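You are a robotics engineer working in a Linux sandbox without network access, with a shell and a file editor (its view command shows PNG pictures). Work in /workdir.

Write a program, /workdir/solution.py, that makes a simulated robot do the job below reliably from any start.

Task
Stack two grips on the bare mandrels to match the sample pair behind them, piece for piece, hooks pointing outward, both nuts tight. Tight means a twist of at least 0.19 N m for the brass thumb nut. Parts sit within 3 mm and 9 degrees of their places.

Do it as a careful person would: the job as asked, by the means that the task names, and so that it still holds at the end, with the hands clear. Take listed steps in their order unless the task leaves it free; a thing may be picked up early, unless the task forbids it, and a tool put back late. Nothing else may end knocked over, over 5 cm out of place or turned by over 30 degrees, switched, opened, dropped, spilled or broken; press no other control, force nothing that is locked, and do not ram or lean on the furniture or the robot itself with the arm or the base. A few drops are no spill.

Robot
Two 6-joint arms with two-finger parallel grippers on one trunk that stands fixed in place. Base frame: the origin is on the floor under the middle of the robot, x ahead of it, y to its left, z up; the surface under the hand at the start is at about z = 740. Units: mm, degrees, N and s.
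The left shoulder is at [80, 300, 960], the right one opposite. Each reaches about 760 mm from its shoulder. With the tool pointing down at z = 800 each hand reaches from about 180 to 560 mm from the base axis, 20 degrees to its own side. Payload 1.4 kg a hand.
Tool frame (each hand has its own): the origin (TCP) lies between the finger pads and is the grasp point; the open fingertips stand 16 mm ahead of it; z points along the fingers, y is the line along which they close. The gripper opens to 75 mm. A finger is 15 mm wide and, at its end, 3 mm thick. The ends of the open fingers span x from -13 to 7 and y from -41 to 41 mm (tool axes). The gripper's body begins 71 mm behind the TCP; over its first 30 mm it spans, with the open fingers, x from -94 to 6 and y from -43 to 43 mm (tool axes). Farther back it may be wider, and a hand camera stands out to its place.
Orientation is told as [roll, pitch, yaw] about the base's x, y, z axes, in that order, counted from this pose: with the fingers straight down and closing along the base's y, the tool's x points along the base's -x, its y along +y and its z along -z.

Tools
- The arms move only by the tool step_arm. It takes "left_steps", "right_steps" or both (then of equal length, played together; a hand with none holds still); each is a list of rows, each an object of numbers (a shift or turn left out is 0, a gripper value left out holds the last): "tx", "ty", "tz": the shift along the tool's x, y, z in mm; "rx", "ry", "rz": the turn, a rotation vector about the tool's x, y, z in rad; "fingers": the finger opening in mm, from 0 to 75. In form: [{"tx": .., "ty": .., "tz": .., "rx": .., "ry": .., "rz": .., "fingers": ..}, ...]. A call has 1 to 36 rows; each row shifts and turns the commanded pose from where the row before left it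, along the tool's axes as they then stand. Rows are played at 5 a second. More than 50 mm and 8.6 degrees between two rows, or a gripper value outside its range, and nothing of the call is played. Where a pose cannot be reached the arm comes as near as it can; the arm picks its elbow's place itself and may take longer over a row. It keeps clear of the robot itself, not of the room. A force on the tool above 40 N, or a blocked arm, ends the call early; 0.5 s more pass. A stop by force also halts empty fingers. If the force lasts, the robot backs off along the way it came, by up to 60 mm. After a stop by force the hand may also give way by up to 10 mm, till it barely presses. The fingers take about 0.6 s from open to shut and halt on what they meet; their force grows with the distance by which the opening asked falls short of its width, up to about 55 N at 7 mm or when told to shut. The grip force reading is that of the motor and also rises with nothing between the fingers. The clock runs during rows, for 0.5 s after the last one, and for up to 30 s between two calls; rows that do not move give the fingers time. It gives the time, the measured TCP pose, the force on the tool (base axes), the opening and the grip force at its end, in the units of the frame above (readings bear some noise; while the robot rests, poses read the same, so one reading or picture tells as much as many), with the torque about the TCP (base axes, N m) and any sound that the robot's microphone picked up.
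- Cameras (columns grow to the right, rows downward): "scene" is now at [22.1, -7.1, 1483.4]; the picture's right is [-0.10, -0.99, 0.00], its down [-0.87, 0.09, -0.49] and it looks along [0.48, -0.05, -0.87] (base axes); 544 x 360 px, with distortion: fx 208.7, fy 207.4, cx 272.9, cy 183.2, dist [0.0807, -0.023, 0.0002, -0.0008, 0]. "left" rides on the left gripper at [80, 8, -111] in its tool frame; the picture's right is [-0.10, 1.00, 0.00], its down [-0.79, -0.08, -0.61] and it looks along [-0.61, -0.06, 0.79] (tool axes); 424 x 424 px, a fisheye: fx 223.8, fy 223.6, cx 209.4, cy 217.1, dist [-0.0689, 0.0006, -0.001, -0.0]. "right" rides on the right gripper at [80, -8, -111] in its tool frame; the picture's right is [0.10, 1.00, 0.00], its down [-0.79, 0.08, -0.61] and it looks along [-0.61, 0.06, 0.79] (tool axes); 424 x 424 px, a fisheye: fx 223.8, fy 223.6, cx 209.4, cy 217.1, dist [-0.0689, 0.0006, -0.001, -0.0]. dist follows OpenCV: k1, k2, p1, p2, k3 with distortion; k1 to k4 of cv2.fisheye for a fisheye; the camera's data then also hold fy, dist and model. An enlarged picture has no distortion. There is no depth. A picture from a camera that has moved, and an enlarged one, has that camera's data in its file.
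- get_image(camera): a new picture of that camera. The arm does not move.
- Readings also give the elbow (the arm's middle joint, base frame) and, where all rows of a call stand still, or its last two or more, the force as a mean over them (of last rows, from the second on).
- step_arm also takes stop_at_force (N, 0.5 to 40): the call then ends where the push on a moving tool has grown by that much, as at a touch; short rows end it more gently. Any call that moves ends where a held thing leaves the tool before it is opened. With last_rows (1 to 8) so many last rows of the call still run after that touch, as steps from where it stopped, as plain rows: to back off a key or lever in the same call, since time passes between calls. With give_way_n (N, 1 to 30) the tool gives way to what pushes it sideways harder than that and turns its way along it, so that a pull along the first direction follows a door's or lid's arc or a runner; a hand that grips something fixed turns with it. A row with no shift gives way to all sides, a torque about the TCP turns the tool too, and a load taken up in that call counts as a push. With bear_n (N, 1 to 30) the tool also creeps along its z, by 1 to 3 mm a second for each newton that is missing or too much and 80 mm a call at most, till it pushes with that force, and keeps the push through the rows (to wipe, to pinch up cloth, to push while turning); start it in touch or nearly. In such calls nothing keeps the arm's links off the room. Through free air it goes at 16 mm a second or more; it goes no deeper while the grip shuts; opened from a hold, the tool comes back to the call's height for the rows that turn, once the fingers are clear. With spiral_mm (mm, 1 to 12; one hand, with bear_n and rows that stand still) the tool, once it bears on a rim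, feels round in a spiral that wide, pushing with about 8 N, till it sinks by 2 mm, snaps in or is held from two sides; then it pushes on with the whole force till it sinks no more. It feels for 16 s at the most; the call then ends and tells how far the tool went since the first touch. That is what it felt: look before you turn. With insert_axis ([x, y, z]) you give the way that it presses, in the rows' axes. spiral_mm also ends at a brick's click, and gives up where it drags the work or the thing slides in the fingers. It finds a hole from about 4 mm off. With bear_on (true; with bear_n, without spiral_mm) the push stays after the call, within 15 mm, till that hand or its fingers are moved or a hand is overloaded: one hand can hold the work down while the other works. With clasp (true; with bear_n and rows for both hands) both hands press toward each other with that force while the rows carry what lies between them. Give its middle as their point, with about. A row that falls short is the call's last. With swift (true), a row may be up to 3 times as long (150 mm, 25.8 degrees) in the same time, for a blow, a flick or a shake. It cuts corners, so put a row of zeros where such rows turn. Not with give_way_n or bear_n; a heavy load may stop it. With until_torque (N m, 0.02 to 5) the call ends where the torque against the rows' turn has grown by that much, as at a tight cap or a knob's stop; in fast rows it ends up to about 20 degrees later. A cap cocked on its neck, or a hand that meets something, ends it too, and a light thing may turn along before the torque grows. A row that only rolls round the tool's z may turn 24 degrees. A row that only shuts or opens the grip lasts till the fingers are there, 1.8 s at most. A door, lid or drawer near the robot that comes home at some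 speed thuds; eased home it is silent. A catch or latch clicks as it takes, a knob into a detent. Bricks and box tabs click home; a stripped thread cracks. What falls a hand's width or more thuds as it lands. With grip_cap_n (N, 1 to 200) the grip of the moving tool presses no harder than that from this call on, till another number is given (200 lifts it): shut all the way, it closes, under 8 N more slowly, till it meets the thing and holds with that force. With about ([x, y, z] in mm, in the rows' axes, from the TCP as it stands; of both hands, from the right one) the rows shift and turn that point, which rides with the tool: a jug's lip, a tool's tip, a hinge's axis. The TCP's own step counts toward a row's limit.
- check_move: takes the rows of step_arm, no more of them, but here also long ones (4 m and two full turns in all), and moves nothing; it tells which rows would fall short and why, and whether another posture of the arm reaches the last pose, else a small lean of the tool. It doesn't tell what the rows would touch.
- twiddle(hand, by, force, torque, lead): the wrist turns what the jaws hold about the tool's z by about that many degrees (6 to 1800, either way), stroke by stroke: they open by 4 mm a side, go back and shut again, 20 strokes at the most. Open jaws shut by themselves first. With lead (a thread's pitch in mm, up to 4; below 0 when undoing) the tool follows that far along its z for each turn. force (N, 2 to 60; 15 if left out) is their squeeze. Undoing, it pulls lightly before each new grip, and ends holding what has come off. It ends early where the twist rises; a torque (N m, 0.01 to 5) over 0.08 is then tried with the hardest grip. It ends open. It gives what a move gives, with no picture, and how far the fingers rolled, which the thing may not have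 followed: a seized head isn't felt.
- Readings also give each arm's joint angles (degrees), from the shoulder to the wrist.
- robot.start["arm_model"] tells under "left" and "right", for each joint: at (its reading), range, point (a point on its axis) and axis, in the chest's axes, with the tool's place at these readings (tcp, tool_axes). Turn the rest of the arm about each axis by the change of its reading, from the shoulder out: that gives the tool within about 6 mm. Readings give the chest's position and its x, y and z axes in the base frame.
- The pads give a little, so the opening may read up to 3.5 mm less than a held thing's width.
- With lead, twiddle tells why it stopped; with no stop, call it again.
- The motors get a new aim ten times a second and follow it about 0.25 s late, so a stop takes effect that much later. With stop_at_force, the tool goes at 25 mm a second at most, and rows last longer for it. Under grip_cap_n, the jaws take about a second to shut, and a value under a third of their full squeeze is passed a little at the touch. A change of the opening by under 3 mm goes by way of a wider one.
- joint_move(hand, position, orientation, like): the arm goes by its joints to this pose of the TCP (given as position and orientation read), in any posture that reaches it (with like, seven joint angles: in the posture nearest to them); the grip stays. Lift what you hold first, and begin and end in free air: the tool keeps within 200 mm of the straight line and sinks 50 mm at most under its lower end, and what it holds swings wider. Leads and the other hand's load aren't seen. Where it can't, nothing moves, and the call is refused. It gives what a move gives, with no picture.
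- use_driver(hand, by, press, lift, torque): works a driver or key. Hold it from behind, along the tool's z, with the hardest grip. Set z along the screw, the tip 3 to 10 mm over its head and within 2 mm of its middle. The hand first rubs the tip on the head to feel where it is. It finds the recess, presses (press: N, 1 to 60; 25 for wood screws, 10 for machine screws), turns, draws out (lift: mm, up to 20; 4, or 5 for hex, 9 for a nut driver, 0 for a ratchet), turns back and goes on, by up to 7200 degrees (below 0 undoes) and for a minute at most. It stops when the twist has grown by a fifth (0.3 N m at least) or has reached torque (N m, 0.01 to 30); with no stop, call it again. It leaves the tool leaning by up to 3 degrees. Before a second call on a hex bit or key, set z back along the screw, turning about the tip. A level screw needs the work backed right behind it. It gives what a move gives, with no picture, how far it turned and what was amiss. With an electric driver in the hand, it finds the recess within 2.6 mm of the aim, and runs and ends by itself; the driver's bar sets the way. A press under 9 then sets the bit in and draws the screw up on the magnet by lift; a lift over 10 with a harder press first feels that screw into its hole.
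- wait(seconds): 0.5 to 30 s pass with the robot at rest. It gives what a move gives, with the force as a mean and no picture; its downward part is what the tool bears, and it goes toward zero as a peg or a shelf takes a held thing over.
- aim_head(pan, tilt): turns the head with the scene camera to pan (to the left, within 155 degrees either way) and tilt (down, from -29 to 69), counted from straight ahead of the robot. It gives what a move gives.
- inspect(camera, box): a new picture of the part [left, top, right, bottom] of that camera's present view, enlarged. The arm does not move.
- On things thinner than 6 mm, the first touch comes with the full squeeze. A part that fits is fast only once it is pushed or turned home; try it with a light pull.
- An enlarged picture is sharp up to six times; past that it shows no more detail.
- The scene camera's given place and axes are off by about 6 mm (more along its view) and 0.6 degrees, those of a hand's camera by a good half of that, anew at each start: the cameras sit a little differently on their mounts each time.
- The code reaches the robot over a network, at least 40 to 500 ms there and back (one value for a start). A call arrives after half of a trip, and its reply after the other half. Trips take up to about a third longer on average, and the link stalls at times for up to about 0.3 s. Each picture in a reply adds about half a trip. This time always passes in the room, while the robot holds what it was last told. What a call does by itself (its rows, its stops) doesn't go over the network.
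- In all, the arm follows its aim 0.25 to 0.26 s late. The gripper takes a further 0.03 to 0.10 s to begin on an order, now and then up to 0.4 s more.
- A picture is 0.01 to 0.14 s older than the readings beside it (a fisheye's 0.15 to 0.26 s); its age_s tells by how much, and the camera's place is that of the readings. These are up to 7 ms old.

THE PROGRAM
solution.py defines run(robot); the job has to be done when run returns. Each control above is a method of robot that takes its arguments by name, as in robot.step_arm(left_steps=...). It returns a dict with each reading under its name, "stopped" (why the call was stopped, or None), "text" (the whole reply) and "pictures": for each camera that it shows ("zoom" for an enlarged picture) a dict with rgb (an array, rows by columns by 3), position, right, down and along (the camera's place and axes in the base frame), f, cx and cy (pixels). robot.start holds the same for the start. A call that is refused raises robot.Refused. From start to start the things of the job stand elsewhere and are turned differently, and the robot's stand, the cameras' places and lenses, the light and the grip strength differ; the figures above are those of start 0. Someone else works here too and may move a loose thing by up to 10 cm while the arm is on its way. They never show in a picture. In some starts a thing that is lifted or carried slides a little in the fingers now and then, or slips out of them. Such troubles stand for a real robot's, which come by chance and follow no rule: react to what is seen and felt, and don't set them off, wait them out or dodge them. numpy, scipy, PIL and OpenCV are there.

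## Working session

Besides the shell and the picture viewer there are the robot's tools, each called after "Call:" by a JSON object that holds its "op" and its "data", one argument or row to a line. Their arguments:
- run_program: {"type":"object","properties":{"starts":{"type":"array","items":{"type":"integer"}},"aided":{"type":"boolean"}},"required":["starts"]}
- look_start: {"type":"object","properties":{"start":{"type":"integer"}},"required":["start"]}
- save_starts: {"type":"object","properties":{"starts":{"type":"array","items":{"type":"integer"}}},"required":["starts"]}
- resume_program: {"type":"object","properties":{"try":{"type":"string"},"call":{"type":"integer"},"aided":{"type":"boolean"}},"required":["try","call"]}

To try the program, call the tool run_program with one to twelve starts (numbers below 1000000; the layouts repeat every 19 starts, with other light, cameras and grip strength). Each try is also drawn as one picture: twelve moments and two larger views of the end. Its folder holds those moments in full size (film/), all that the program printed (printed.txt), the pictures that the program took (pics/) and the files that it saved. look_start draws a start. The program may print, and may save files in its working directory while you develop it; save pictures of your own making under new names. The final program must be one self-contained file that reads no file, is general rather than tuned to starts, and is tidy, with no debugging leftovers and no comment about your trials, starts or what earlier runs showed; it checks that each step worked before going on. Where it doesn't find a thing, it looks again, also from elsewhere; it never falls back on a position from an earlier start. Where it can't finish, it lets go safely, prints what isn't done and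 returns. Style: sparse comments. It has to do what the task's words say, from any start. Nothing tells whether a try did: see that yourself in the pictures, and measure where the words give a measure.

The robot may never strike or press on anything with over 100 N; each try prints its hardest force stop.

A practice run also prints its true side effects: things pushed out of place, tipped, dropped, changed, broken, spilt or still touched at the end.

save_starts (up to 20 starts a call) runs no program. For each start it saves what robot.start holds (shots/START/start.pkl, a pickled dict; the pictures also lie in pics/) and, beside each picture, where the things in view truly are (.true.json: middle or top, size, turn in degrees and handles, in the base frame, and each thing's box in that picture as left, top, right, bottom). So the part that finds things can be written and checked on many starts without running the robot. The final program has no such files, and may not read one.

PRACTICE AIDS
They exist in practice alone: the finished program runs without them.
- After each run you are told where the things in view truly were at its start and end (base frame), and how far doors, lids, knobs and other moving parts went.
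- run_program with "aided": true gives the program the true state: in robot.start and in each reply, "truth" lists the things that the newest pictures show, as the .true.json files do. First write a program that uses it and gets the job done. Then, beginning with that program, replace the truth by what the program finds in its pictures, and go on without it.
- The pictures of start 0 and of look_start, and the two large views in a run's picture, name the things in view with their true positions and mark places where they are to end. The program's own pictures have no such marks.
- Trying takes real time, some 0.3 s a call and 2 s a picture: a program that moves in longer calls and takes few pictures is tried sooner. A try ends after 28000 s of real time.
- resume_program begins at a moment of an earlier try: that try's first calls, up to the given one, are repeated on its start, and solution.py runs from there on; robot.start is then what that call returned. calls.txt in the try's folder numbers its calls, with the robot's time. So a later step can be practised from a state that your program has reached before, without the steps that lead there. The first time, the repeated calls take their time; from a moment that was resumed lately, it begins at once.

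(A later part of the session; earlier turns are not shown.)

View /workdir/v/a.png

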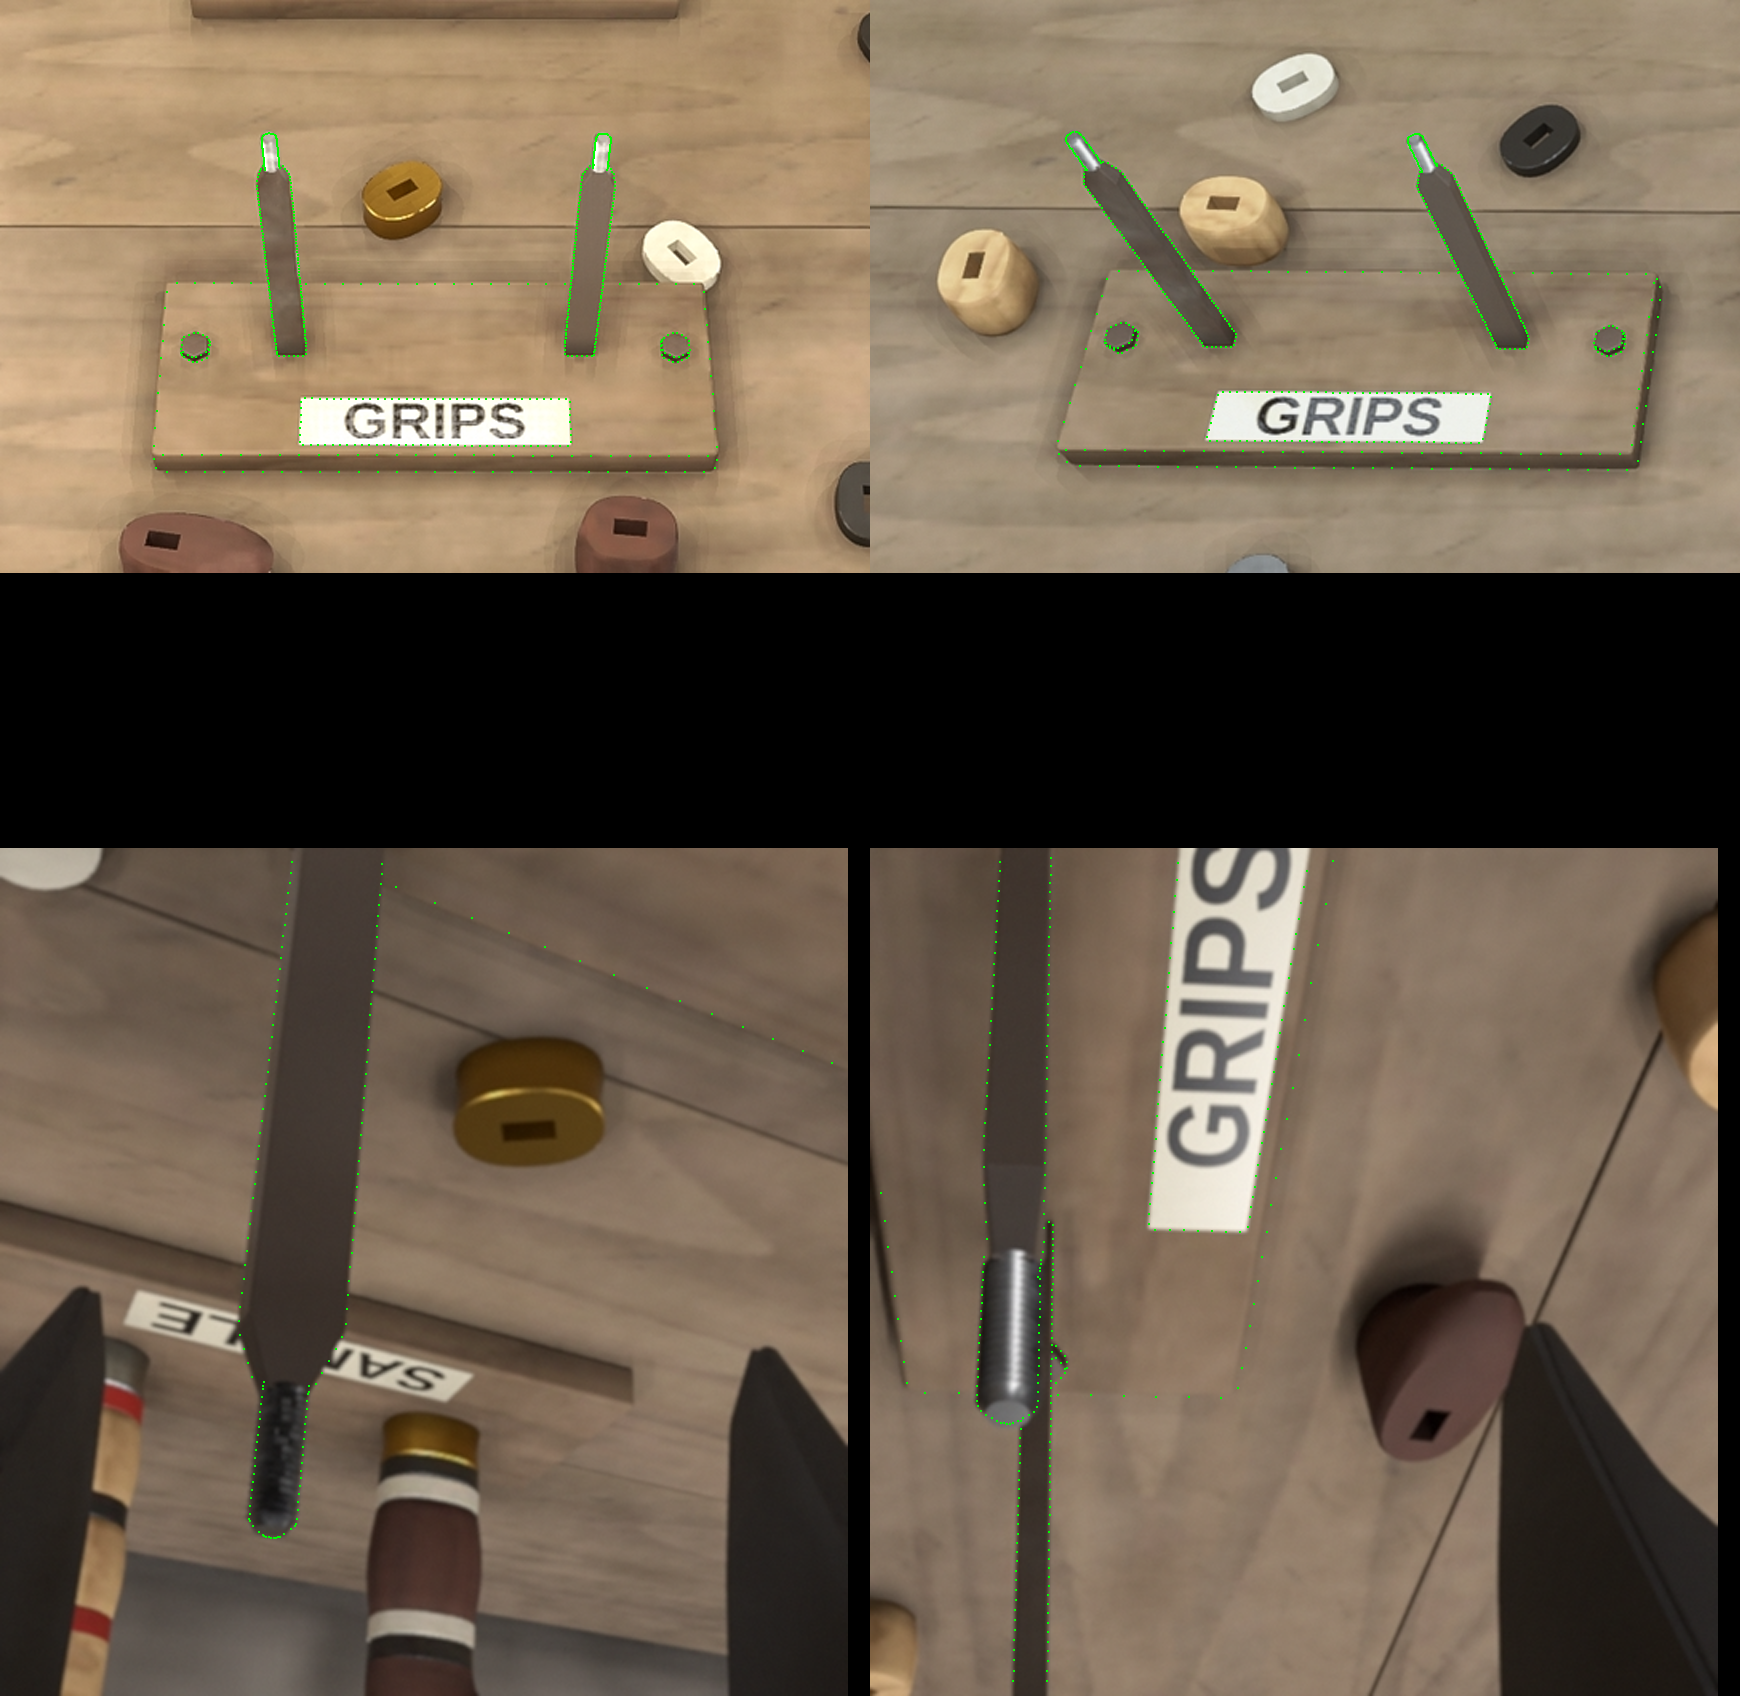

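```bash
cd /workdir && ls && wc -l src/* && cat src/a_geom.py src/b_cam.py
```

```text
dev.py
k0.py
k1.py
k2.py
k3.py
k4.py
k5.py
k6.py
k7.py
mont.py
pics
runs
shots
solution.py
src
start0
v
  128 src/a_geom.py
   38 src/b_cam.py
  142 src/c_shape.py
  158 src/d_fit.py
   60 src/e_scene.py
   33 src/x_base.py
   25 src/x_cal.py
   37 src/x_close.py
   23 src/x_grip.py
   23 src/x_survey.py
  667 total
import math

import cv2
import numpy as np
from scipy import ndimage, optimize, spatial
from scipy.spatial.transform import Rotation

SIDES = {"left": 1.0, "right": -1.0}
UP = np.array([0.0, 0.0, 1.0])
DOWN_TOOL = np.diag([-1.0, 1.0, -1.0])


# ---------------------------------------------------------------- geometry

def rot(axis, deg):
    c, s = math.cos(math.radians(deg)), math.sin(math.radians(deg))
    if axis == "x":
        return np.array([[1, 0, 0], [0, c, -s], [0, s, c]])
    if axis == "y":
        return np.array([[c, 0, s], [0, 1, 0], [-s, 0, c]])
    return np.array([[c, -s, 0], [s, c, 0], [0, 0, 1]])


def expm(v):
    return cv2.Rodrigues(np.asarray(v, float).reshape(3, 1))[0]


def logm(R):
    return Rotation.from_matrix(R).as_rotvec()


def pose(R=None, p=(0, 0, 0)):
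    T = np.eye(4)
    if R is not None:
        T[:3, :3] = R
    T[:3, 3] = p
    return T


def inv(T):
    return pose(T[:3, :3].T, -T[:3, :3].T @ T[:3, 3])


def apply(T, pts):
    return np.asarray(pts, float) @ T[:3, :3].T + T[:3, 3]


def shifted(T, d):
    return pose(T[:3, :3], T[:3, 3] + d)


def unit(v):
    v = np.asarray(v, float)
    return v / (np.linalg.norm(v, axis=-1, keepdims=True) + 1e-12)


def wrap(a, period=360.0):
    return (a + period / 2) % period - period / 2


def angle_between(Ra, Rb):
    return math.degrees(np.linalg.norm(logm(Ra.T @ Rb)))


def yaw_of(T):
    return math.degrees(math.atan2(T[1, 0], T[0, 0]))


def tilt_of(T):
    return math.degrees(math.acos(np.clip(T[2, 2], -1, 1)))


def tool_axes(heading, lean=0.0):
    """Fingers down, then leant by `lean` toward `heading`; they close across the heading."""
    return rot("z", heading) @ rot("y", -lean) @ DOWN_TOOL


# -------------------------------------------------------------- kinematics

UPPER, FORE, WRIST = 264.0, math.hypot(60.0, 245.0), 74.0
FORE_BEND = math.degrees(math.atan2(60.0, 245.0))
HAND = np.array([44.0, 0.0, 166.3])
Q_LOW = np.array([-148.0, -88.0, 2.0, -88.0, 2.0, -118.0])
Q_HIGH = np.array([173.0, 118.0, 175.0, 88.0, 178.0, 118.0])


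def chain(side, q):
    """Tool pose, and a point and the axis of each of the six joints."""
    s = -SIDES[side]
    p0 = np.array([60.0, -300.0 * s, 960.0])
    R = rot("z", s * q[0])
    across = R[:, 1]
    p1 = p0 + 20.0 * R[:, 0]
    R = R @ rot("y", q[1])
    p2 = p1 + UPPER * R[:, 2]
    R = R @ rot("y", q[2])
    p3 = p2 + R @ [-60.0, 0.0, 245.0]
    R = R @ rot("y", q[3])
    p4 = p3 + WRIST * R[:, 2]
    a4 = s * R[:, 0]
    R = R @ rot("x", s * (q[4] - 90.0)) @ rot("z", s * q[5])
    return (pose(R, p4 + R @ HAND), np.array([p0, p1, p2, p3, p4, p4]),
            np.array([s * UP, across, across, across, a4, s * R[:, 2]]))


def joints_for(side, T):
    """Joint angles for a tool pose, elbow up, and the arm's spare length in mm."""
    s = -SIDES[side]
    R = T[:3, :3]
    w = T[:3, 3] - R @ HAND - [60.0, -300.0 * s, 960.0]
    turn = math.degrees(math.atan2(w[1], w[0]))
    L = rot("z", -turn) @ R
    swing = -math.degrees(math.asin(max(-1.0, min(1.0, L[1, 2]))))
    pitch = math.degrees(math.atan2(L[0, 2], L[2, 2])) % 360.0
    roll = math.degrees(math.atan2(L[1, 0], L[1, 1]))
    r = math.hypot(w[0], w[1]) - 20.0 - WRIST * math.sin(math.radians(pitch))
    h = w[2] - WRIST * math.cos(math.radians(pitch))
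    d = math.hypot(r, h)
    bend = math.acos(max(-1.0, min(1.0, (d * d - UPPER ** 2 - FORE ** 2) / (2 * UPPER * FORE))))
    lift = math.degrees(math.atan2(r, h) - math.atan2(FORE * math.sin(bend), UPPER + FORE * math.cos(bend)))
    elbow = math.degrees(bend) + FORE_BEND
    return np.array([s * turn, lift, elbow, pitch - lift - elbow, 90.0 + s * swing, s * roll]), UPPER + FORE - d


def reach_margin(side, T):
    """Distance to the nearest limit, in degrees of a joint or mm of stretch."""
    q, spare = joints_for(side, T)
    return min(spare, (q - Q_LOW).min(), (Q_HIGH - q).min())


# ----------------------------------------------------------------- cameras

class Lens:
    def __init__(self, pic):
        self.fx, self.fy = pic["f"], pic.get("fy", pic["f"])
        self.cx, self.cy = pic["cx"], pic["cy"]
        self.model, self.k = pic.get("model"), pic.get("dist")
        self.h, self.w = pic["rgb"].shape[:2]

    def project(self, d):
        """Pixels of points given in the camera's own frame."""
        d = np.asarray(d, float)
        k = self.k
        if self.model == "fisheye":
            r = np.hypot(d[..., 0], d[..., 1]) + 1e-9
            t = np.arctan2(r, d[..., 2])
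            g = t * (1 + k[0] * t ** 2 + k[1] * t ** 4 + k[2] * t ** 6 + k[3] * t ** 8) / r
            x, y = d[..., 0] * g, d[..., 1] * g
        else:
            z = np.maximum(d[..., 2], 1e-3)
            x, y = d[..., 0] / z, d[..., 1] / z
            if self.model == "radial":
                r2 = np.minimum(x * x + y * y, 3.0)
                g = 1 + k[0] * r2 + k[1] * r2 ** 2 + k[4] * r2 ** 3
                x, y = (x * g + 2 * k[2] * x * y + k[3] * (r2 + 2 * x * x),
                        y * g + 2 * k[3] * x * y + k[2] * (r2 + 2 * y * y))
        return np.stack([self.cx + self.fx * x, self.cy + self.fy * y], -1)

    def holds(self, uv, border=0.0):
        return ((uv[..., 0] >= border) & (uv[..., 0] <= self.w - 1 - border)
                & (uv[..., 1] >= border) & (uv[..., 1] <= self.h - 1 - border))


def camera_pose(pic):
    u, _, vt = np.linalg.svd(np.array([pic["right"], pic["down"], pic["along"]]).T)
    return pose(u @ vt, pic["position"])
```

```bash
cd /workdir && cat src/c_shape.py src/d_fit.py
```

```text
# ------------------------------------------------------------------ shapes

def oval(z, back, front, half, power=2.35, n=40):
    u = (np.arange(n) + 0.5) * 2 * np.pi / n
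    x, y = (np.sign(v) * np.abs(v) ** (2 / power) for v in (np.cos(u), np.sin(u)))
    return np.c_[(front + back) / 2 + x * (front - back) / 2, y * half, np.full(n, float(z))]


def oblong(z, a, b):
    return np.array([[a, b, z], [-a, b, z], [-a, -b, z], [a, -b, z]], float)


def along_edges(A, B, gap):
    """Points about `gap` apart on the segments A-B, their directions and their shares of length."""
    if not len(A):
        return np.zeros((0, 3)), np.zeros((0, 3)), np.zeros(0)
    length = np.linalg.norm(B - A, axis=1)
    n = np.maximum(1, np.round(length / gap)).astype(int)
    i = np.repeat(np.arange(len(A)), n)
    t = (np.arange(n.sum()) - np.repeat(np.cumsum(n) - n, n) + 0.5) / n[i]
    return A[i] + (B - A)[i] * t[:, None], unit(B - A)[i], length[i] / n[i] / gap


def hull_planes(points):
    planes = spatial.ConvexHull(np.reshape(points, (-1, 3))).equations
    return np.unique(planes.round(3), axis=0)


def hidden_by(planes, P, eye, grow=0.0):
    """Whether a convex body, grown by `grow`, lies between the points and the eye."""
    at = P @ planes[:, :3].T + planes[:, 3] - grow
    slope = (eye - P) @ planes[:, :3].T
    t = -at / np.where(np.abs(slope) < 1e-9, 1e-9, slope)
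    enter = np.maximum(np.where(slope < 0, t, 0.0).max(1), 0.0)
    return enter < np.minimum(np.where(slope >= 0, t, 1.0).min(1), 1.0)


class Solid:
    """A body lofted through rings of points, with sharp rims and flat markings on its ends."""

    def __init__(self, rings, marks=(), rims=True, gap=2.0, cuts=(), floor=True):
        self.V = V = np.array(rings, float)
        self.next = np.roll(V, -1, 1)
        self.normal = np.cross(self.next[:-1] - V[1:], self.next[1:] - V[:-1])
        self.middle = (V[:-1] + V[1:] + self.next[:-1] + self.next[1:]) / 4
        self.marks, self.rims, self.gap, self.floor = marks, rims, gap, floor
        bounds = [0, *cuts, len(V) - 1]
        self.pieces = [V[a:b + 1].reshape(-1, 3) for a, b in zip(bounds, bounds[1:])]
        self.hulls = [hull_planes(p) for p in self.pieces]
        self.points = V.reshape(-1, 3)

    def hides(self, P, eye, grow=0.0):
        return np.any([hidden_by(h, P, eye, grow) for h in self.hulls], axis=0)

    def edges(self, eye):
        V = self.V
        side = np.einsum("kjd,kjd->kj", self.normal, eye - self.middle) > 0
        below, above = eye[2] < V[0, 0, 2], eye[2] > V[-1, 0, 2]
        n = V.shape[1]
        facing = np.vstack([np.full(n, below), side, np.full(n, above)])
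        level = facing[:-1] != facing[1:]
        if self.rims:
            level[0] |= below
            level[-1] |= above
        level[0] &= self.floor
        upright = side != np.roll(side, 1, 1)
        A, B = [V[level], V[:-1][upright]], [self.next[level], V[1:][upright]]
        P, D, W = along_edges(np.vstack(A), np.vstack(B), self.gap)
        if len(self.hulls) > 1:
            keep = ~self.hides(P, eye, -0.8)
            P, D, W = P[keep], D[keep], W[keep]
        for mark in self.marks:
            if above if mark[0, 2] > V[0, 0, 2] else below:
                p, d, w = along_edges(mark, np.roll(mark, -1, 0), self.gap / 2)
                P, D, W = np.vstack([P, p]), np.vstack([D, d]), np.r_[W, w]
        return P, D, W


class Outline:
    """A flat polygon, seen from above."""

    def __init__(self, corners, gap=3.0):
        self.found = along_edges(corners, np.roll(corners, -1, 0), gap)
        self.points = corners

    def edges(self, eye):
        return self.found

    def hides(self, P, eye, grow=0.0):
        return np.zeros(len(P), bool)


class Group:
    """Placed bodies that hide each other; `screens` only hide."""

    def __init__(self, members, screens=(), grow=1.0):
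        self.members, self.screens, self.grow = list(members), list(screens), grow
        self.points = np.vstack([apply(T, b.points) for b, T in self.members])

    def hides(self, P, eye, grow=0.0):
        return np.any([b.hides(apply(inv(T), P), apply(inv(T), eye), grow) for b, T in self.members], axis=0)

    def edges(self, eye):
        parts = []
        for k, (body, T) in enumerate(self.members):
            P, D, W = body.edges(apply(inv(T), eye))
            parts.append((apply(T, P), D @ T[:3, :3].T, W, np.full(len(P), k)))
        P, D, W, owner = (np.concatenate(a) for a in zip(*parts))
        keep = np.ones(len(P), bool)
        for k, (body, T) in enumerate(self.members + self.screens):
            ask = keep & (owner != k)
            grow = -0.3 if k < len(self.members) else self.grow
            keep[ask] = ~body.hides(apply(inv(T), P[ask]), apply(inv(T), eye), grow)
        return P[keep], D[keep], W[keep]


def slotted(levels, **options):
    height = levels[-1][0]
    return Solid([oval(*level) for level in levels], [oblong(0, 6.5, 3.5), oblong(height, 6.5, 3.5)], **options)


def barrel(height, swell):
    t = np.linspace(0, 1, 7 if swell else 2)
    return slotted([(height * a, -18 - g, 18 + g, 14 + g) for a, g in zip(t, swell * np.sin(np.pi * t))])


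def disc(z, radius, n=24):
    return oval(z, -radius, radius, radius, 2.0, n)


# A part's origin is the middle of its slot on the underside; x runs along the slot, toward the hook.
SHAPES = {
    "ring": barrel(8, 0),
    "ferrule": barrel(16, 0),
    "short block": barrel(28, 1),
    "long block": barrel(40, 2),
    "pommel": slotted([(0, -18, 18, 14), (6, -18, 19, 14), (12, -18, 24, 14.5), (18, -18, 36, 15), (24, -18, 43, 15),
                       (29, -17.5, 40, 14.5), (32, -16, 30, 13)], rims=False, cuts=(2,)),
    "nut": Solid([disc(0, 12.2, 40), disc(12, 12.2, 40)], [disc(0, 3.0, 16), disc(12, 3.0, 16)]),
}


# ----------------------------------------------------- fitting shapes to edges

EDGE = 0.045    # slope of relative brightness per pixel that counts as half an edge


class View:
    """A picture and the pose of its camera in the frame in which things are fitted."""

    def __init__(self, pic, C=None):
        self.lens = Lens(pic)
        self.C = camera_pose(pic) if C is None else C
        self.rgb = pic["rgb"].astype(np.float32)
        self.smooth = cv2.GaussianBlur(self.rgb, (0, 0), 0.8)
        self.maps = {}

    def pixels(self, P):
        return self.lens.project(apply(inv(self.C), P))

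    def on_plane(self, uv, z):
        uv = np.asarray(uv, float)
        ray = np.stack([(uv[..., 0] - self.lens.cx) / self.lens.fx, (uv[..., 1] - self.lens.cy) / self.lens.fy,
                        np.ones(uv.shape[:-1])], -1) @ self.C[:3, :3].T
        return self.C[:3, 3] + ray * ((z - self.C[2, 3]) / ray[..., 2:])

    def scale(self, p):
        """Pixels per mm at a point."""
        return self.lens.fx / max(apply(inv(self.C), p)[2], 1.0)

    def sample(self, uv, image=None):
        m = np.asarray(uv, np.float32).reshape(len(uv), -1, 2)
        out = cv2.remap(self.smooth if image is None else image, m[..., 0], m[..., 1], cv2.INTER_LINEAR,
                        borderMode=cv2.BORDER_REPLICATE)
        return out.reshape(*np.shape(uv)[:-1], -1)

    def outline(self, body, T, border=3.0):
        """The body's edge points, their pixels, normals in the picture and weights."""
        P, D, W = body.edges(apply(inv(T), self.C[:3, 3]))
        X = inv(self.C) @ T
        d = apply(X, P)
        uv = self.lens.project(d)
        tangent = self.lens.project(apply(X, P + 0.1 * D)) - uv
        length = np.linalg.norm(tangent, axis=1)
        W = W * np.minimum(1.0, length * np.linalg.norm(d, axis=1) / (0.1 * self.lens.fx))
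        keep = self.lens.holds(uv, border) & (d[:, 2] > 5)
        return P[keep], uv[keep], unit(tangent[keep][:, ::-1] * [1, -1]), W[keep]

    def edge_maps(self, step):
        """Edge strength for twelve directions, on a grid of `step` pixels."""
        if step not in self.maps:
            img = cv2.GaussianBlur(self.rgb, (0, 0), max(0.7, 0.5 * step))
            level = cv2.blur(img.mean(2), (2 * step + 3,) * 2) + 25.0
            gx, gy = (cv2.Sobel(img, cv2.CV_32F, *o, scale=0.125 * step ** 0.6) for o in ((1, 0), (0, 1)))
            xx, xy, yy = (((a * b).mean(2) / level ** 2)[::step, ::step] for a, b in ((gx, gx), (gx, gy), (gy, gy)))
            maps = []
            for a in np.arange(12) * np.pi / 12:
                c, s = math.cos(a), math.sin(a)
                across = np.maximum(c * c * xx + 2 * c * s * xy + s * s * yy, 0)
                r = np.sqrt(across) * (across / (xx + yy + 1e-9)) ** 3
                maps.append(cv2.GaussianBlur((r / (r + EDGE)).astype(np.float32), (0, 0), 0.7))
            self.maps[step] = np.array(maps)
        return self.maps[step]

    def slide(self, body, T, reach, step):
        """Edge support of the outline for every shift of it by up to `reach` pixels."""
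        maps = self.edge_maps(step)
        _, uv, normal, W = self.outline(body, T, -reach)
        n = int(reach / step) + 1
        total = np.zeros((2 * n + 1, 2 * n + 1), np.float32)
        bins = np.round(np.arctan2(normal[:, 1], normal[:, 0]) / (np.pi / 12)).astype(int) % 12
        for (u, v), k, w in zip(np.round(uv / step).astype(int), bins, W.astype(np.float32)):
            patch = maps[k, max(v - n, 0):max(v + n + 1, 0), max(u - n, 0):max(u + n + 1, 0)]
            top, left = max(n - v, 0), max(n - u, 0)
            total[top:top + patch.shape[0], left:left + patch.shape[1]] += w * patch
        return total / (W.sum() + 1e-6), n

    def edge_offsets(self, uv, normal, width):
        """Offset along each normal of the likeliest edge, and that edge's strength."""
        n = int(2.5 * width) + 3
        s = np.arange(-n, n + 1.0)
        side = normal[:, ::-1] * [1, -1]
        grid = uv[:, None, None] + s[:, None, None] * normal[:, None, None] \
            + np.array([-2.0, 0.0, 2.0])[:, None] * side[:, None, None]
        colour = self.sample(grid).mean(2)
        slope = np.sqrt(((colour[:, 2:] - colour[:, :-2]) ** 2).mean(2)) / 2
        level = ndimage.uniform_filter1d(colour.mean(2), 7, axis=1)[:, 2:-2] + 25.0
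        mid = slope[:, 1:-1]
        strength = mid / level / (mid / level + EDGE)
        peak = (mid >= slope[:, :-2]) & (mid > slope[:, 2:])
        merit = peak * strength ** 1.5 * np.exp(-0.5 * (s[2:-2] / width) ** 2)
        i, k = np.arange(len(uv)), merit.argmax(1)
        a, b, c = slope[i, k], slope[i, k + 1], slope[i, k + 2]
        fine = np.clip(0.5 * (a - c) / np.minimum(a - 2 * b + c, -1e-6), -0.5, 0.5)
        return s[2:-2][k] + fine, strength[i, k] * peak[i, k]


def moved(T, x):
    """T after a shift x[:3] (mm) and a turn x[3:] (degrees) in its own axes."""
    return T @ pose(expm(np.radians(x[3:])), x[:3])


def offset(A, B):
    D = inv(A) @ B
    return np.r_[D[:3, 3], np.degrees(logm(D[:3, :3]))]


class Fit:
    def __init__(self, T, score, info):
        self.T, self.score, self.info = T, score, info


def refine(views, body, T, sigma, widths=(5, 3, 2, 1.3, 1), anchor=None):
    """Pull a body's pose onto the pictures' edges; `sigma` says how far it may stray from `anchor`."""
    anchor = T if anchor is None else anchor
    prior = np.diag(1.0 / np.asarray(sigma, float) ** 2)
    score, info = 0.0, np.zeros((6, 6))
    for width in widths:
        rows = []
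        for view in views:
            P, uv, normal, W = view.outline(body, T)
            if len(P) < 4:
                continue
            gap, strength = view.edge_offsets(uv, normal, width)
            J = np.stack([((view.pixels(apply(moved(T, 0.01 * e), P)) - uv) * normal).sum(1) / 0.01
                          for e in np.eye(6)], 1)
            rows.append((J, gap, strength, W))
        if not rows:
            return Fit(T, 0.0, info)
        J, gap, strength, W = (np.concatenate(a) for a in zip(*rows))
        x, away = np.zeros(6), offset(anchor, T)
        for tolerance in (width, 0.7 * width, 0.5 * width + 0.1):
            miss = gap - J @ x
            w = W * strength ** 2 / (1 + (miss / tolerance) ** 2) ** 2 / (0.5 + 0.5 * width) ** 2
            info = J.T @ (J * w[:, None])
            x = np.linalg.solve(info + prior, J.T @ (w * gap) - prior @ away)
        T = moved(T, x)
        score = (W * strength * np.exp(-0.5 * ((gap - J @ x) / 0.9) ** 2)).sum() / W.sum()
    return Fit(T, score, info)


def search(view, body, poses, reach, step, keep=3, on_level=False):
    """The best few of the given poses, each shifted across the picture by up to `reach` pixels."""
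    found = []
    for T in poses:
        total, n = view.slide(body, T, reach, step)
        peaks = np.argwhere(total >= cv2.dilate(total, np.ones((5, 5), np.uint8)))
        for v, u in peaks[np.argsort(-total[tuple(peaks.T)])[:2]]:
            found.append((total[v, u], T, step * np.array([u - n, v - n], float)))
    found.sort(key=lambda f: -f[0])
    out = []
    for _, T, shift in found[:keep]:
        p = apply(T, body.points.mean(0))
        ray = unit(p - view.C[:3, 3])
        axes = np.eye(3)[:2] if on_level else np.linalg.svd(ray[None])[2][1:]
        J = (view.pixels(p + axes) - view.pixels(p)).T
        out.append(shifted(T, np.linalg.solve(J, shift) @ axes))
    return out
```

```bash
cd /workdir && cat src/e_scene.py src/x_base.py src/x_survey.py dev.py mont.py
```

```text
# ------------------------------------------------------------------ the bench

TABLE_Z = 740.0
PLATE_H = 15.0
MANDREL_Y = 60.0
TIP_Z, THREAD_Z = 144.0, 126.0
LABEL_X = -35.5

# A plate's origin is midway between its mandrels on its top; x points away from the robot.
LABEL = Outline(oblong(0, 11, 55) + [LABEL_X, 0, 0])
PLATE = Solid([oblong(z, 42.5, 115) + [-9.5, 0, 0] for z in (-PLATE_H, 0)], gap=12.0)
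BAR = Solid([oblong(0, 3, 6), oblong(THREAD_Z - 10, 3, 6), oblong(THREAD_Z, 2.2, 2.2)], rims=False, gap=3.0)
THREAD = Solid([disc(THREAD_Z, 3), disc(TIP_Z - 1, 3), disc(TIP_Z, 2)], rims=False, gap=1.0, floor=False)
BOLT = Solid([disc(z, 6.5, 6) for z in (0, 4)], gap=3.0)


def at(x=0.0, y=0.0, z=0.0, yaw=0.0):
    return pose(rot("z", yaw), (x, y, z))


def fixture_members():
    members = [(LABEL, at()), (PLATE, at())]
    for s in (1, -1):
        members += [(BAR, at(y=s * MANDREL_Y)), (THREAD, at(y=s * MANDREL_Y)), (BOLT, at(y=s * 100, yaw=30))]
    return members


def plan_view(view, z, xs, ys):
    X = np.stack([*np.meshgrid(xs, ys, indexing="ij"), np.full((len(xs), len(ys)), z)], -1)
    uv = view.pixels(X)
    return view.sample(uv, view.rgb), view.lens.holds(uv)


def find_labels(view):
    """Rough poses of the two labelled plates, the nearer one first, from a whole scene picture."""
    res = 3.0
    xs, ys = np.arange(250, 950, res), np.arange(-700, 700, res)
    plan, seen = plan_view(view, TABLE_Z + PLATE_H, xs, ys)
    pale = np.log(plan[..., 1:].mean(2) + 10).astype(np.float32)
    u, v = np.meshgrid(np.arange(-12, 13) * res, np.arange(-26, 27) * res, indexing="ij")
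    yaws, maps = np.arange(-30, 31, 5), []
    for yaw in yaws:
        a, b = (np.stack([u, v], -1) @ rot("z", yaw)[:2, :2]).transpose(2, 0, 1)

        def mean(mask):
            return cv2.filter2D(pale, -1, (mask / mask.sum()).astype(np.float32))

        inner = [mean((np.abs(a) < 9) & (np.abs(b - c) < 17)) for c in (-36, 0, 36)]
        outer = [mean((np.abs(a - c) < 4) & (np.abs(b) < w)) for c, w in ((-19, 50), (19, 30))]
        outer += [mean((np.abs(a) < 9) & (np.abs(b - c) < 6)) for c in (-67, 67)]
        maps.append(np.mean(inner, 0) + np.min(inner, 0) - 2 * np.max(outer, 0))
    best = np.max(maps, 0) * cv2.erode(seen.astype(np.uint8), np.ones((25, 53), np.uint8))
    peaks = np.argwhere((best >= cv2.dilate(best, np.ones((25, 25), np.uint8))) & (best > 0.12))
    found = [(best[i, j], at(xs[i], ys[j], TABLE_Z + PLATE_H, yaws[np.argmax([m[i, j] for m in maps])])
              @ at(x=-LABEL_X)) for i, j in peaks]
    pairs = [(min(a[0], b[0]), a[1], b[1]) for a in found for b in found
             if 120 < (inv(a[1]) @ b[1])[0, 3] < 420 and abs((inv(a[1]) @ b[1])[1, 3]) < 150]
    return max(pairs, key=lambda p: p[0])[1:] if pairs else None
import pickle
np.set_printoptions(precision=1,suppress=True,linewidth=200)
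def rpy(T):
    return [float(a) for a in Rotation.from_matrix(T[:3,:3]@DOWN_TOOL).as_euler("xyz",degrees=True)]
def meas(r,h):
    o=r[h+'_orientation']
    return pose(rot('z',o[2])@rot('y',o[1])@rot('x',o[0])@DOWN_TOOL,r[h+'_position'])
def row(A,B,f=None):
    D=inv(A)@B; w=logm(D[:3,:3])
    d=dict(zip(('tx','ty','tz','rx','ry','rz'),map(float,list(D[:3,3])+list(w))))
    if f is not None: d['fingers']=f
    return d
def line(A,B,step=30,deg=7):
    n=int(max(1,math.ceil(np.linalg.norm(B[:3,3]-A[:3,3])/step),math.ceil(angle_between(A[:3,:3],B[:3,:3])/deg)))
    w=logm(A[:3,:3].T@B[:3,:3])
    return [pose(A[:3,:3]@expm(w*k/n),A[:3,3]+(B[:3,3]-A[:3,3])*k/n) for k in range(1,n+1)]
class XA:
    def __init__(s,robot,h): s.robot=robot; s.h=h; s.cmd=meas(robot.start,h); s.r=robot.start
    def jm(s,T):
        s.r=s.robot.joint_move(hand=s.h,position=T[:3,3].tolist(),orientation=rpy(T)); s.cmd=T; return s.r
    def go(s,T,f=None,step=30,still=0,**kw):
        P=[s.cmd]+line(s.cmd,T,step)+[T]*still
        rows=[row(a,b,f) for a,b in zip(P,P[1:])]
        for k in range(0,len(rows),36):
            s.r=s.robot.step_arm(**{s.h+'_steps':rows[k:k+36]},**kw)
        s.cmd=T; return s.r
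    def err(s):
        M=meas(s.r,s.h); return M[:3,3]-s.cmd[:3,3], np.degrees(logm(M[:3,:3]@s.cmd[:3,:3].T))
    def show(s,tag=''):
        e=s.err(); print(tag,'t',s.r['t'],'cmd',s.cmd[:3,3],'err',e[0],e[1],'F',s.r[s.h+'_wrist_force'],'w',s.r[s.h+'_grip_width'],s.r[s.h+'_gripper_force'],s.r['stopped'])
    def park(s):
        g=SIDES[s.h]; a=g*70
        s.jm(pose(tool_axes(a,10),(60+230*math.cos(math.radians(a)),g*300+230*math.sin(math.radians(a)),960)))
def run(robot):
    log={'pics':[],'fing':[]}
    AR={h:XA(robot,h) for h in SIDES}
    for h,s in SIDES.items():
        A=AR[h]
        A.jm(pose(tool_axes(-s*20,10),(330,s*240,1000)))
        for f in (75,20):
            A.go(A.cmd,f=f,still=2)
            r=robot.inspect(camera=h,box=[134,140,284,290]); log['fing'].append(dict(h=h,r=A.r,pic=r['pictures']['zoom']))
        a=s*100
        A.jm(pose(tool_axes(a,10),(60+320*math.cos(math.radians(a)),s*300+320*math.sin(math.radians(a)),980)))
    robot.aim_head(pan=0,tilt=58)
    r=robot.get_image(camera='scene'); p=r['pictures']['scene']; log['scene']=p; log['truth']=r.get('truth')
    v=View(p); F,S=find_labels(v); log['F']=F; log['S']=S
    def zoom(X,f):
        c=v.pixels(np.array(X,float)); w=272*v.lens.fx/f; hh=179*v.lens.fx/f
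        c=np.clip(c,[w,hh],[544-w,360-hh])
        r=robot.inspect(camera='scene',box=[int(c[0]-w),int(c[1]-hh),int(c[0]+w),int(c[1]+hh)])
        log['pics'].append(r['pictures']['zoom'])
    zoom(apply(F,[-10,0,60]),1300); zoom(apply(S,[-10,0,65]),1500)
    for x in (375,650):
        for y in (-390,0,390): zoom([x,F[1,3]+y,750],900)
    pickle.dump(log,open('log.pkl','wb'))
import glob, json, sys, pickle
for f in sorted(glob.glob('/workdir/src/[a-w]_*.py')): exec(compile(open(f).read(),f,'exec'))
exec(open('/workdir/src/x_base.py').read())
from mont import mont
np.set_printoptions(precision=2,suppress=True,linewidth=200)
def loadpic(fn):
    p=json.load(open(fn.replace('.png','.json'))); p['rgb']=cv2.imread(fn)[:,:,::-1].copy(); return p
def bgr(a): return np.ascontiguousarray(a[:,:,::-1])
def rectify(pic,C,O,ex,ey,w,h,res):
    u,v=np.meshgrid((np.arange(int(w/res))+.5)*res-w/2,(np.arange(int(h/res))+.5)*res-h/2)
    X=np.asarray(O,float)+u[...,None]*np.asarray(ex,float)+v[...,None]*np.asarray(ey,float)
    uv=Lens(pic).project(apply(inv(C),X)).astype(np.float32)
    return bgr(cv2.remap(pic['rgb'],uv[...,0],uv[...,1],cv2.INTER_CUBIC))
def grid(im,res,step):
    h,w=im.shape[:2]; o=im.copy()
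    for k in range(-40,41):
        x=int(round(w/2+k*step/res)); y=int(round(h/2+k*step/res))
        cv2.line(o,(x,0),(x,h),(255,255,0) if k else (0,0,255),1); cv2.line(o,(0,y),(w,y),(255,255,0) if k else (0,0,255),1)
    return cv2.addWeighted(im,.75,o,.25,0)
def draw(view,items,scale=1,gamma=1):
    im=bgr((255*(view.rgb/255)**gamma).astype(np.uint8)); im=cv2.resize(im,None,fx=scale,fy=scale,interpolation=cv2.INTER_CUBIC)
    for it in items:
        col=it[2] if len(it)>2 else (0,255,0)
        for u in view.outline(it[0],it[1])[1]:
            x,y=np.round((u+.5)*scale-.5).astype(int); im[y:y+1+(scale>1),x:x+1+(scale>1)]=col
    return im
def shape_of(name):
    return 'nut' if 'nut' in name else 'pommel' if 'pommel' in name else 'ferrule' if 'ferrule' in name else 'long block' if 'dark grip' in name else 'short block' if 'pale grip' in name else 'ring'
def true_pose(t,hook=12.5):
    T=pose(rot('z',t['yaw']),t['centre'])
    return T@pose(None,[-hook if 'pommel' in t['name'] else 0,0,-t['size'][2]/2])
def fit_params(build,par,sig,obs,psig,iters=6,widths=(3,2,1.5,1.2,1,1),verbose=True):
    """build(par,k)->body ; obs = list of [views,T]; joint fit of shape parameters and poses"""
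    names=list(par); x0=np.array([par[n] for n in names],float); x=x0.copy(); sg=np.array([sig.get(n,1.) for n in names]); anchors=[o[1] for o in obs]
    for it in range(iters):
        H=np.diag(1/sg**2); g=-(x-x0)/sg**2; wd=widths[min(it,len(widths)-1)]; sc=[]
        for k,o in enumerate(obs):
            b=build(dict(zip(names,x)),k); f=refine(o[0],b,o[1],psig,widths=(wd,wd),anchor=anchors[k]); o[1]=T=f.T; sc.append(f.score)
            bs=[build(dict(zip(names,x+0.05*e)),k) for e in np.eye(len(x))]
            Js=[];Jp=[];G=[];Ws=[]
            for v in o[0]:
                P,uv,n,W=v.outline(b,T); gap,st=v.edge_offsets(uv,n,wd)
                Jp.append(np.stack([((v.pixels(apply(moved(T,.01*e),P))-uv)*n).sum(1)/.01 for e in np.eye(6)],1))
                cols=[]
                for b2 in bs:
                    P2,u2,n2,_=v.outline(b2,T); d,i=spatial.cKDTree(P2).query(P)
                    cols.append(np.where((d<.6)&(abs((n2[i]*n).sum(1))>.995),((u2[i]-uv)*n).sum(1)/.05,0).clip(-40,40))
                Js.append(np.stack(cols,1)); G.append(gap); Ws.append(W*st**2/(1+(gap/wd)**2)**2)
            Js,Jp,G,Ws=map(np.concatenate,(Js,Jp,G,Ws)); pr=np.diag(1/np.array(psig,float)**2)
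            A=Jp.T@(Jp*Ws[:,None])+pr; B=Jp.T@(Js*Ws[:,None]); gp=Jp.T@(Ws*G)-pr@offset(anchors[k],T)
            H+=Js.T@(Js*Ws[:,None])-B.T@np.linalg.solve(A,B); g+=Js.T@(Ws*G)-B.T@np.linalg.solve(A,gp)
        x=x+np.linalg.solve(H,g)
    if verbose: print(' '.join('%s=%.2f(%.2f)'%a for a in zip(names,x,np.sqrt(np.diag(np.linalg.inv(H))))),'score %.3f'%np.mean(sc))
    return dict(zip(names,x))
import sys, cv2, numpy as np
def mont(files, out, cols=2, scale=1.0, label=True):
    ims=[cv2.imread(f) if isinstance(f,str) else f for f in files]
    ims=[cv2.resize(i,None,fx=scale,fy=scale,interpolation=cv2.INTER_CUBIC) if scale!=1 else i.copy() for i in ims]
    if label:
        for k,(i,f) in enumerate(zip(ims,files)):
            if isinstance(f,str): cv2.putText(i,'/'.join(f.split('/')[-3::2]),(3,12),0,0.4,(0,255,255),1)
    h=max(i.shape[0] for i in ims); w=max(i.shape[1] for i in ims)
    rows=(len(ims)+cols-1)//cols
    M=np.zeros((rows*h,cols*w,3),np.uint8)
    for k,i in enumerate(ims):
        r,c=divmod(k,cols); M[r*h:r*h+i.shape[0],c*w:c*w+i.shape[1]]=i
    cv2.imwrite(out,M)
if __name__=='__main__':
    mont(sys.argv[4:],sys.argv[1],int(sys.argv[2]),float(sys.argv[3]))
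```

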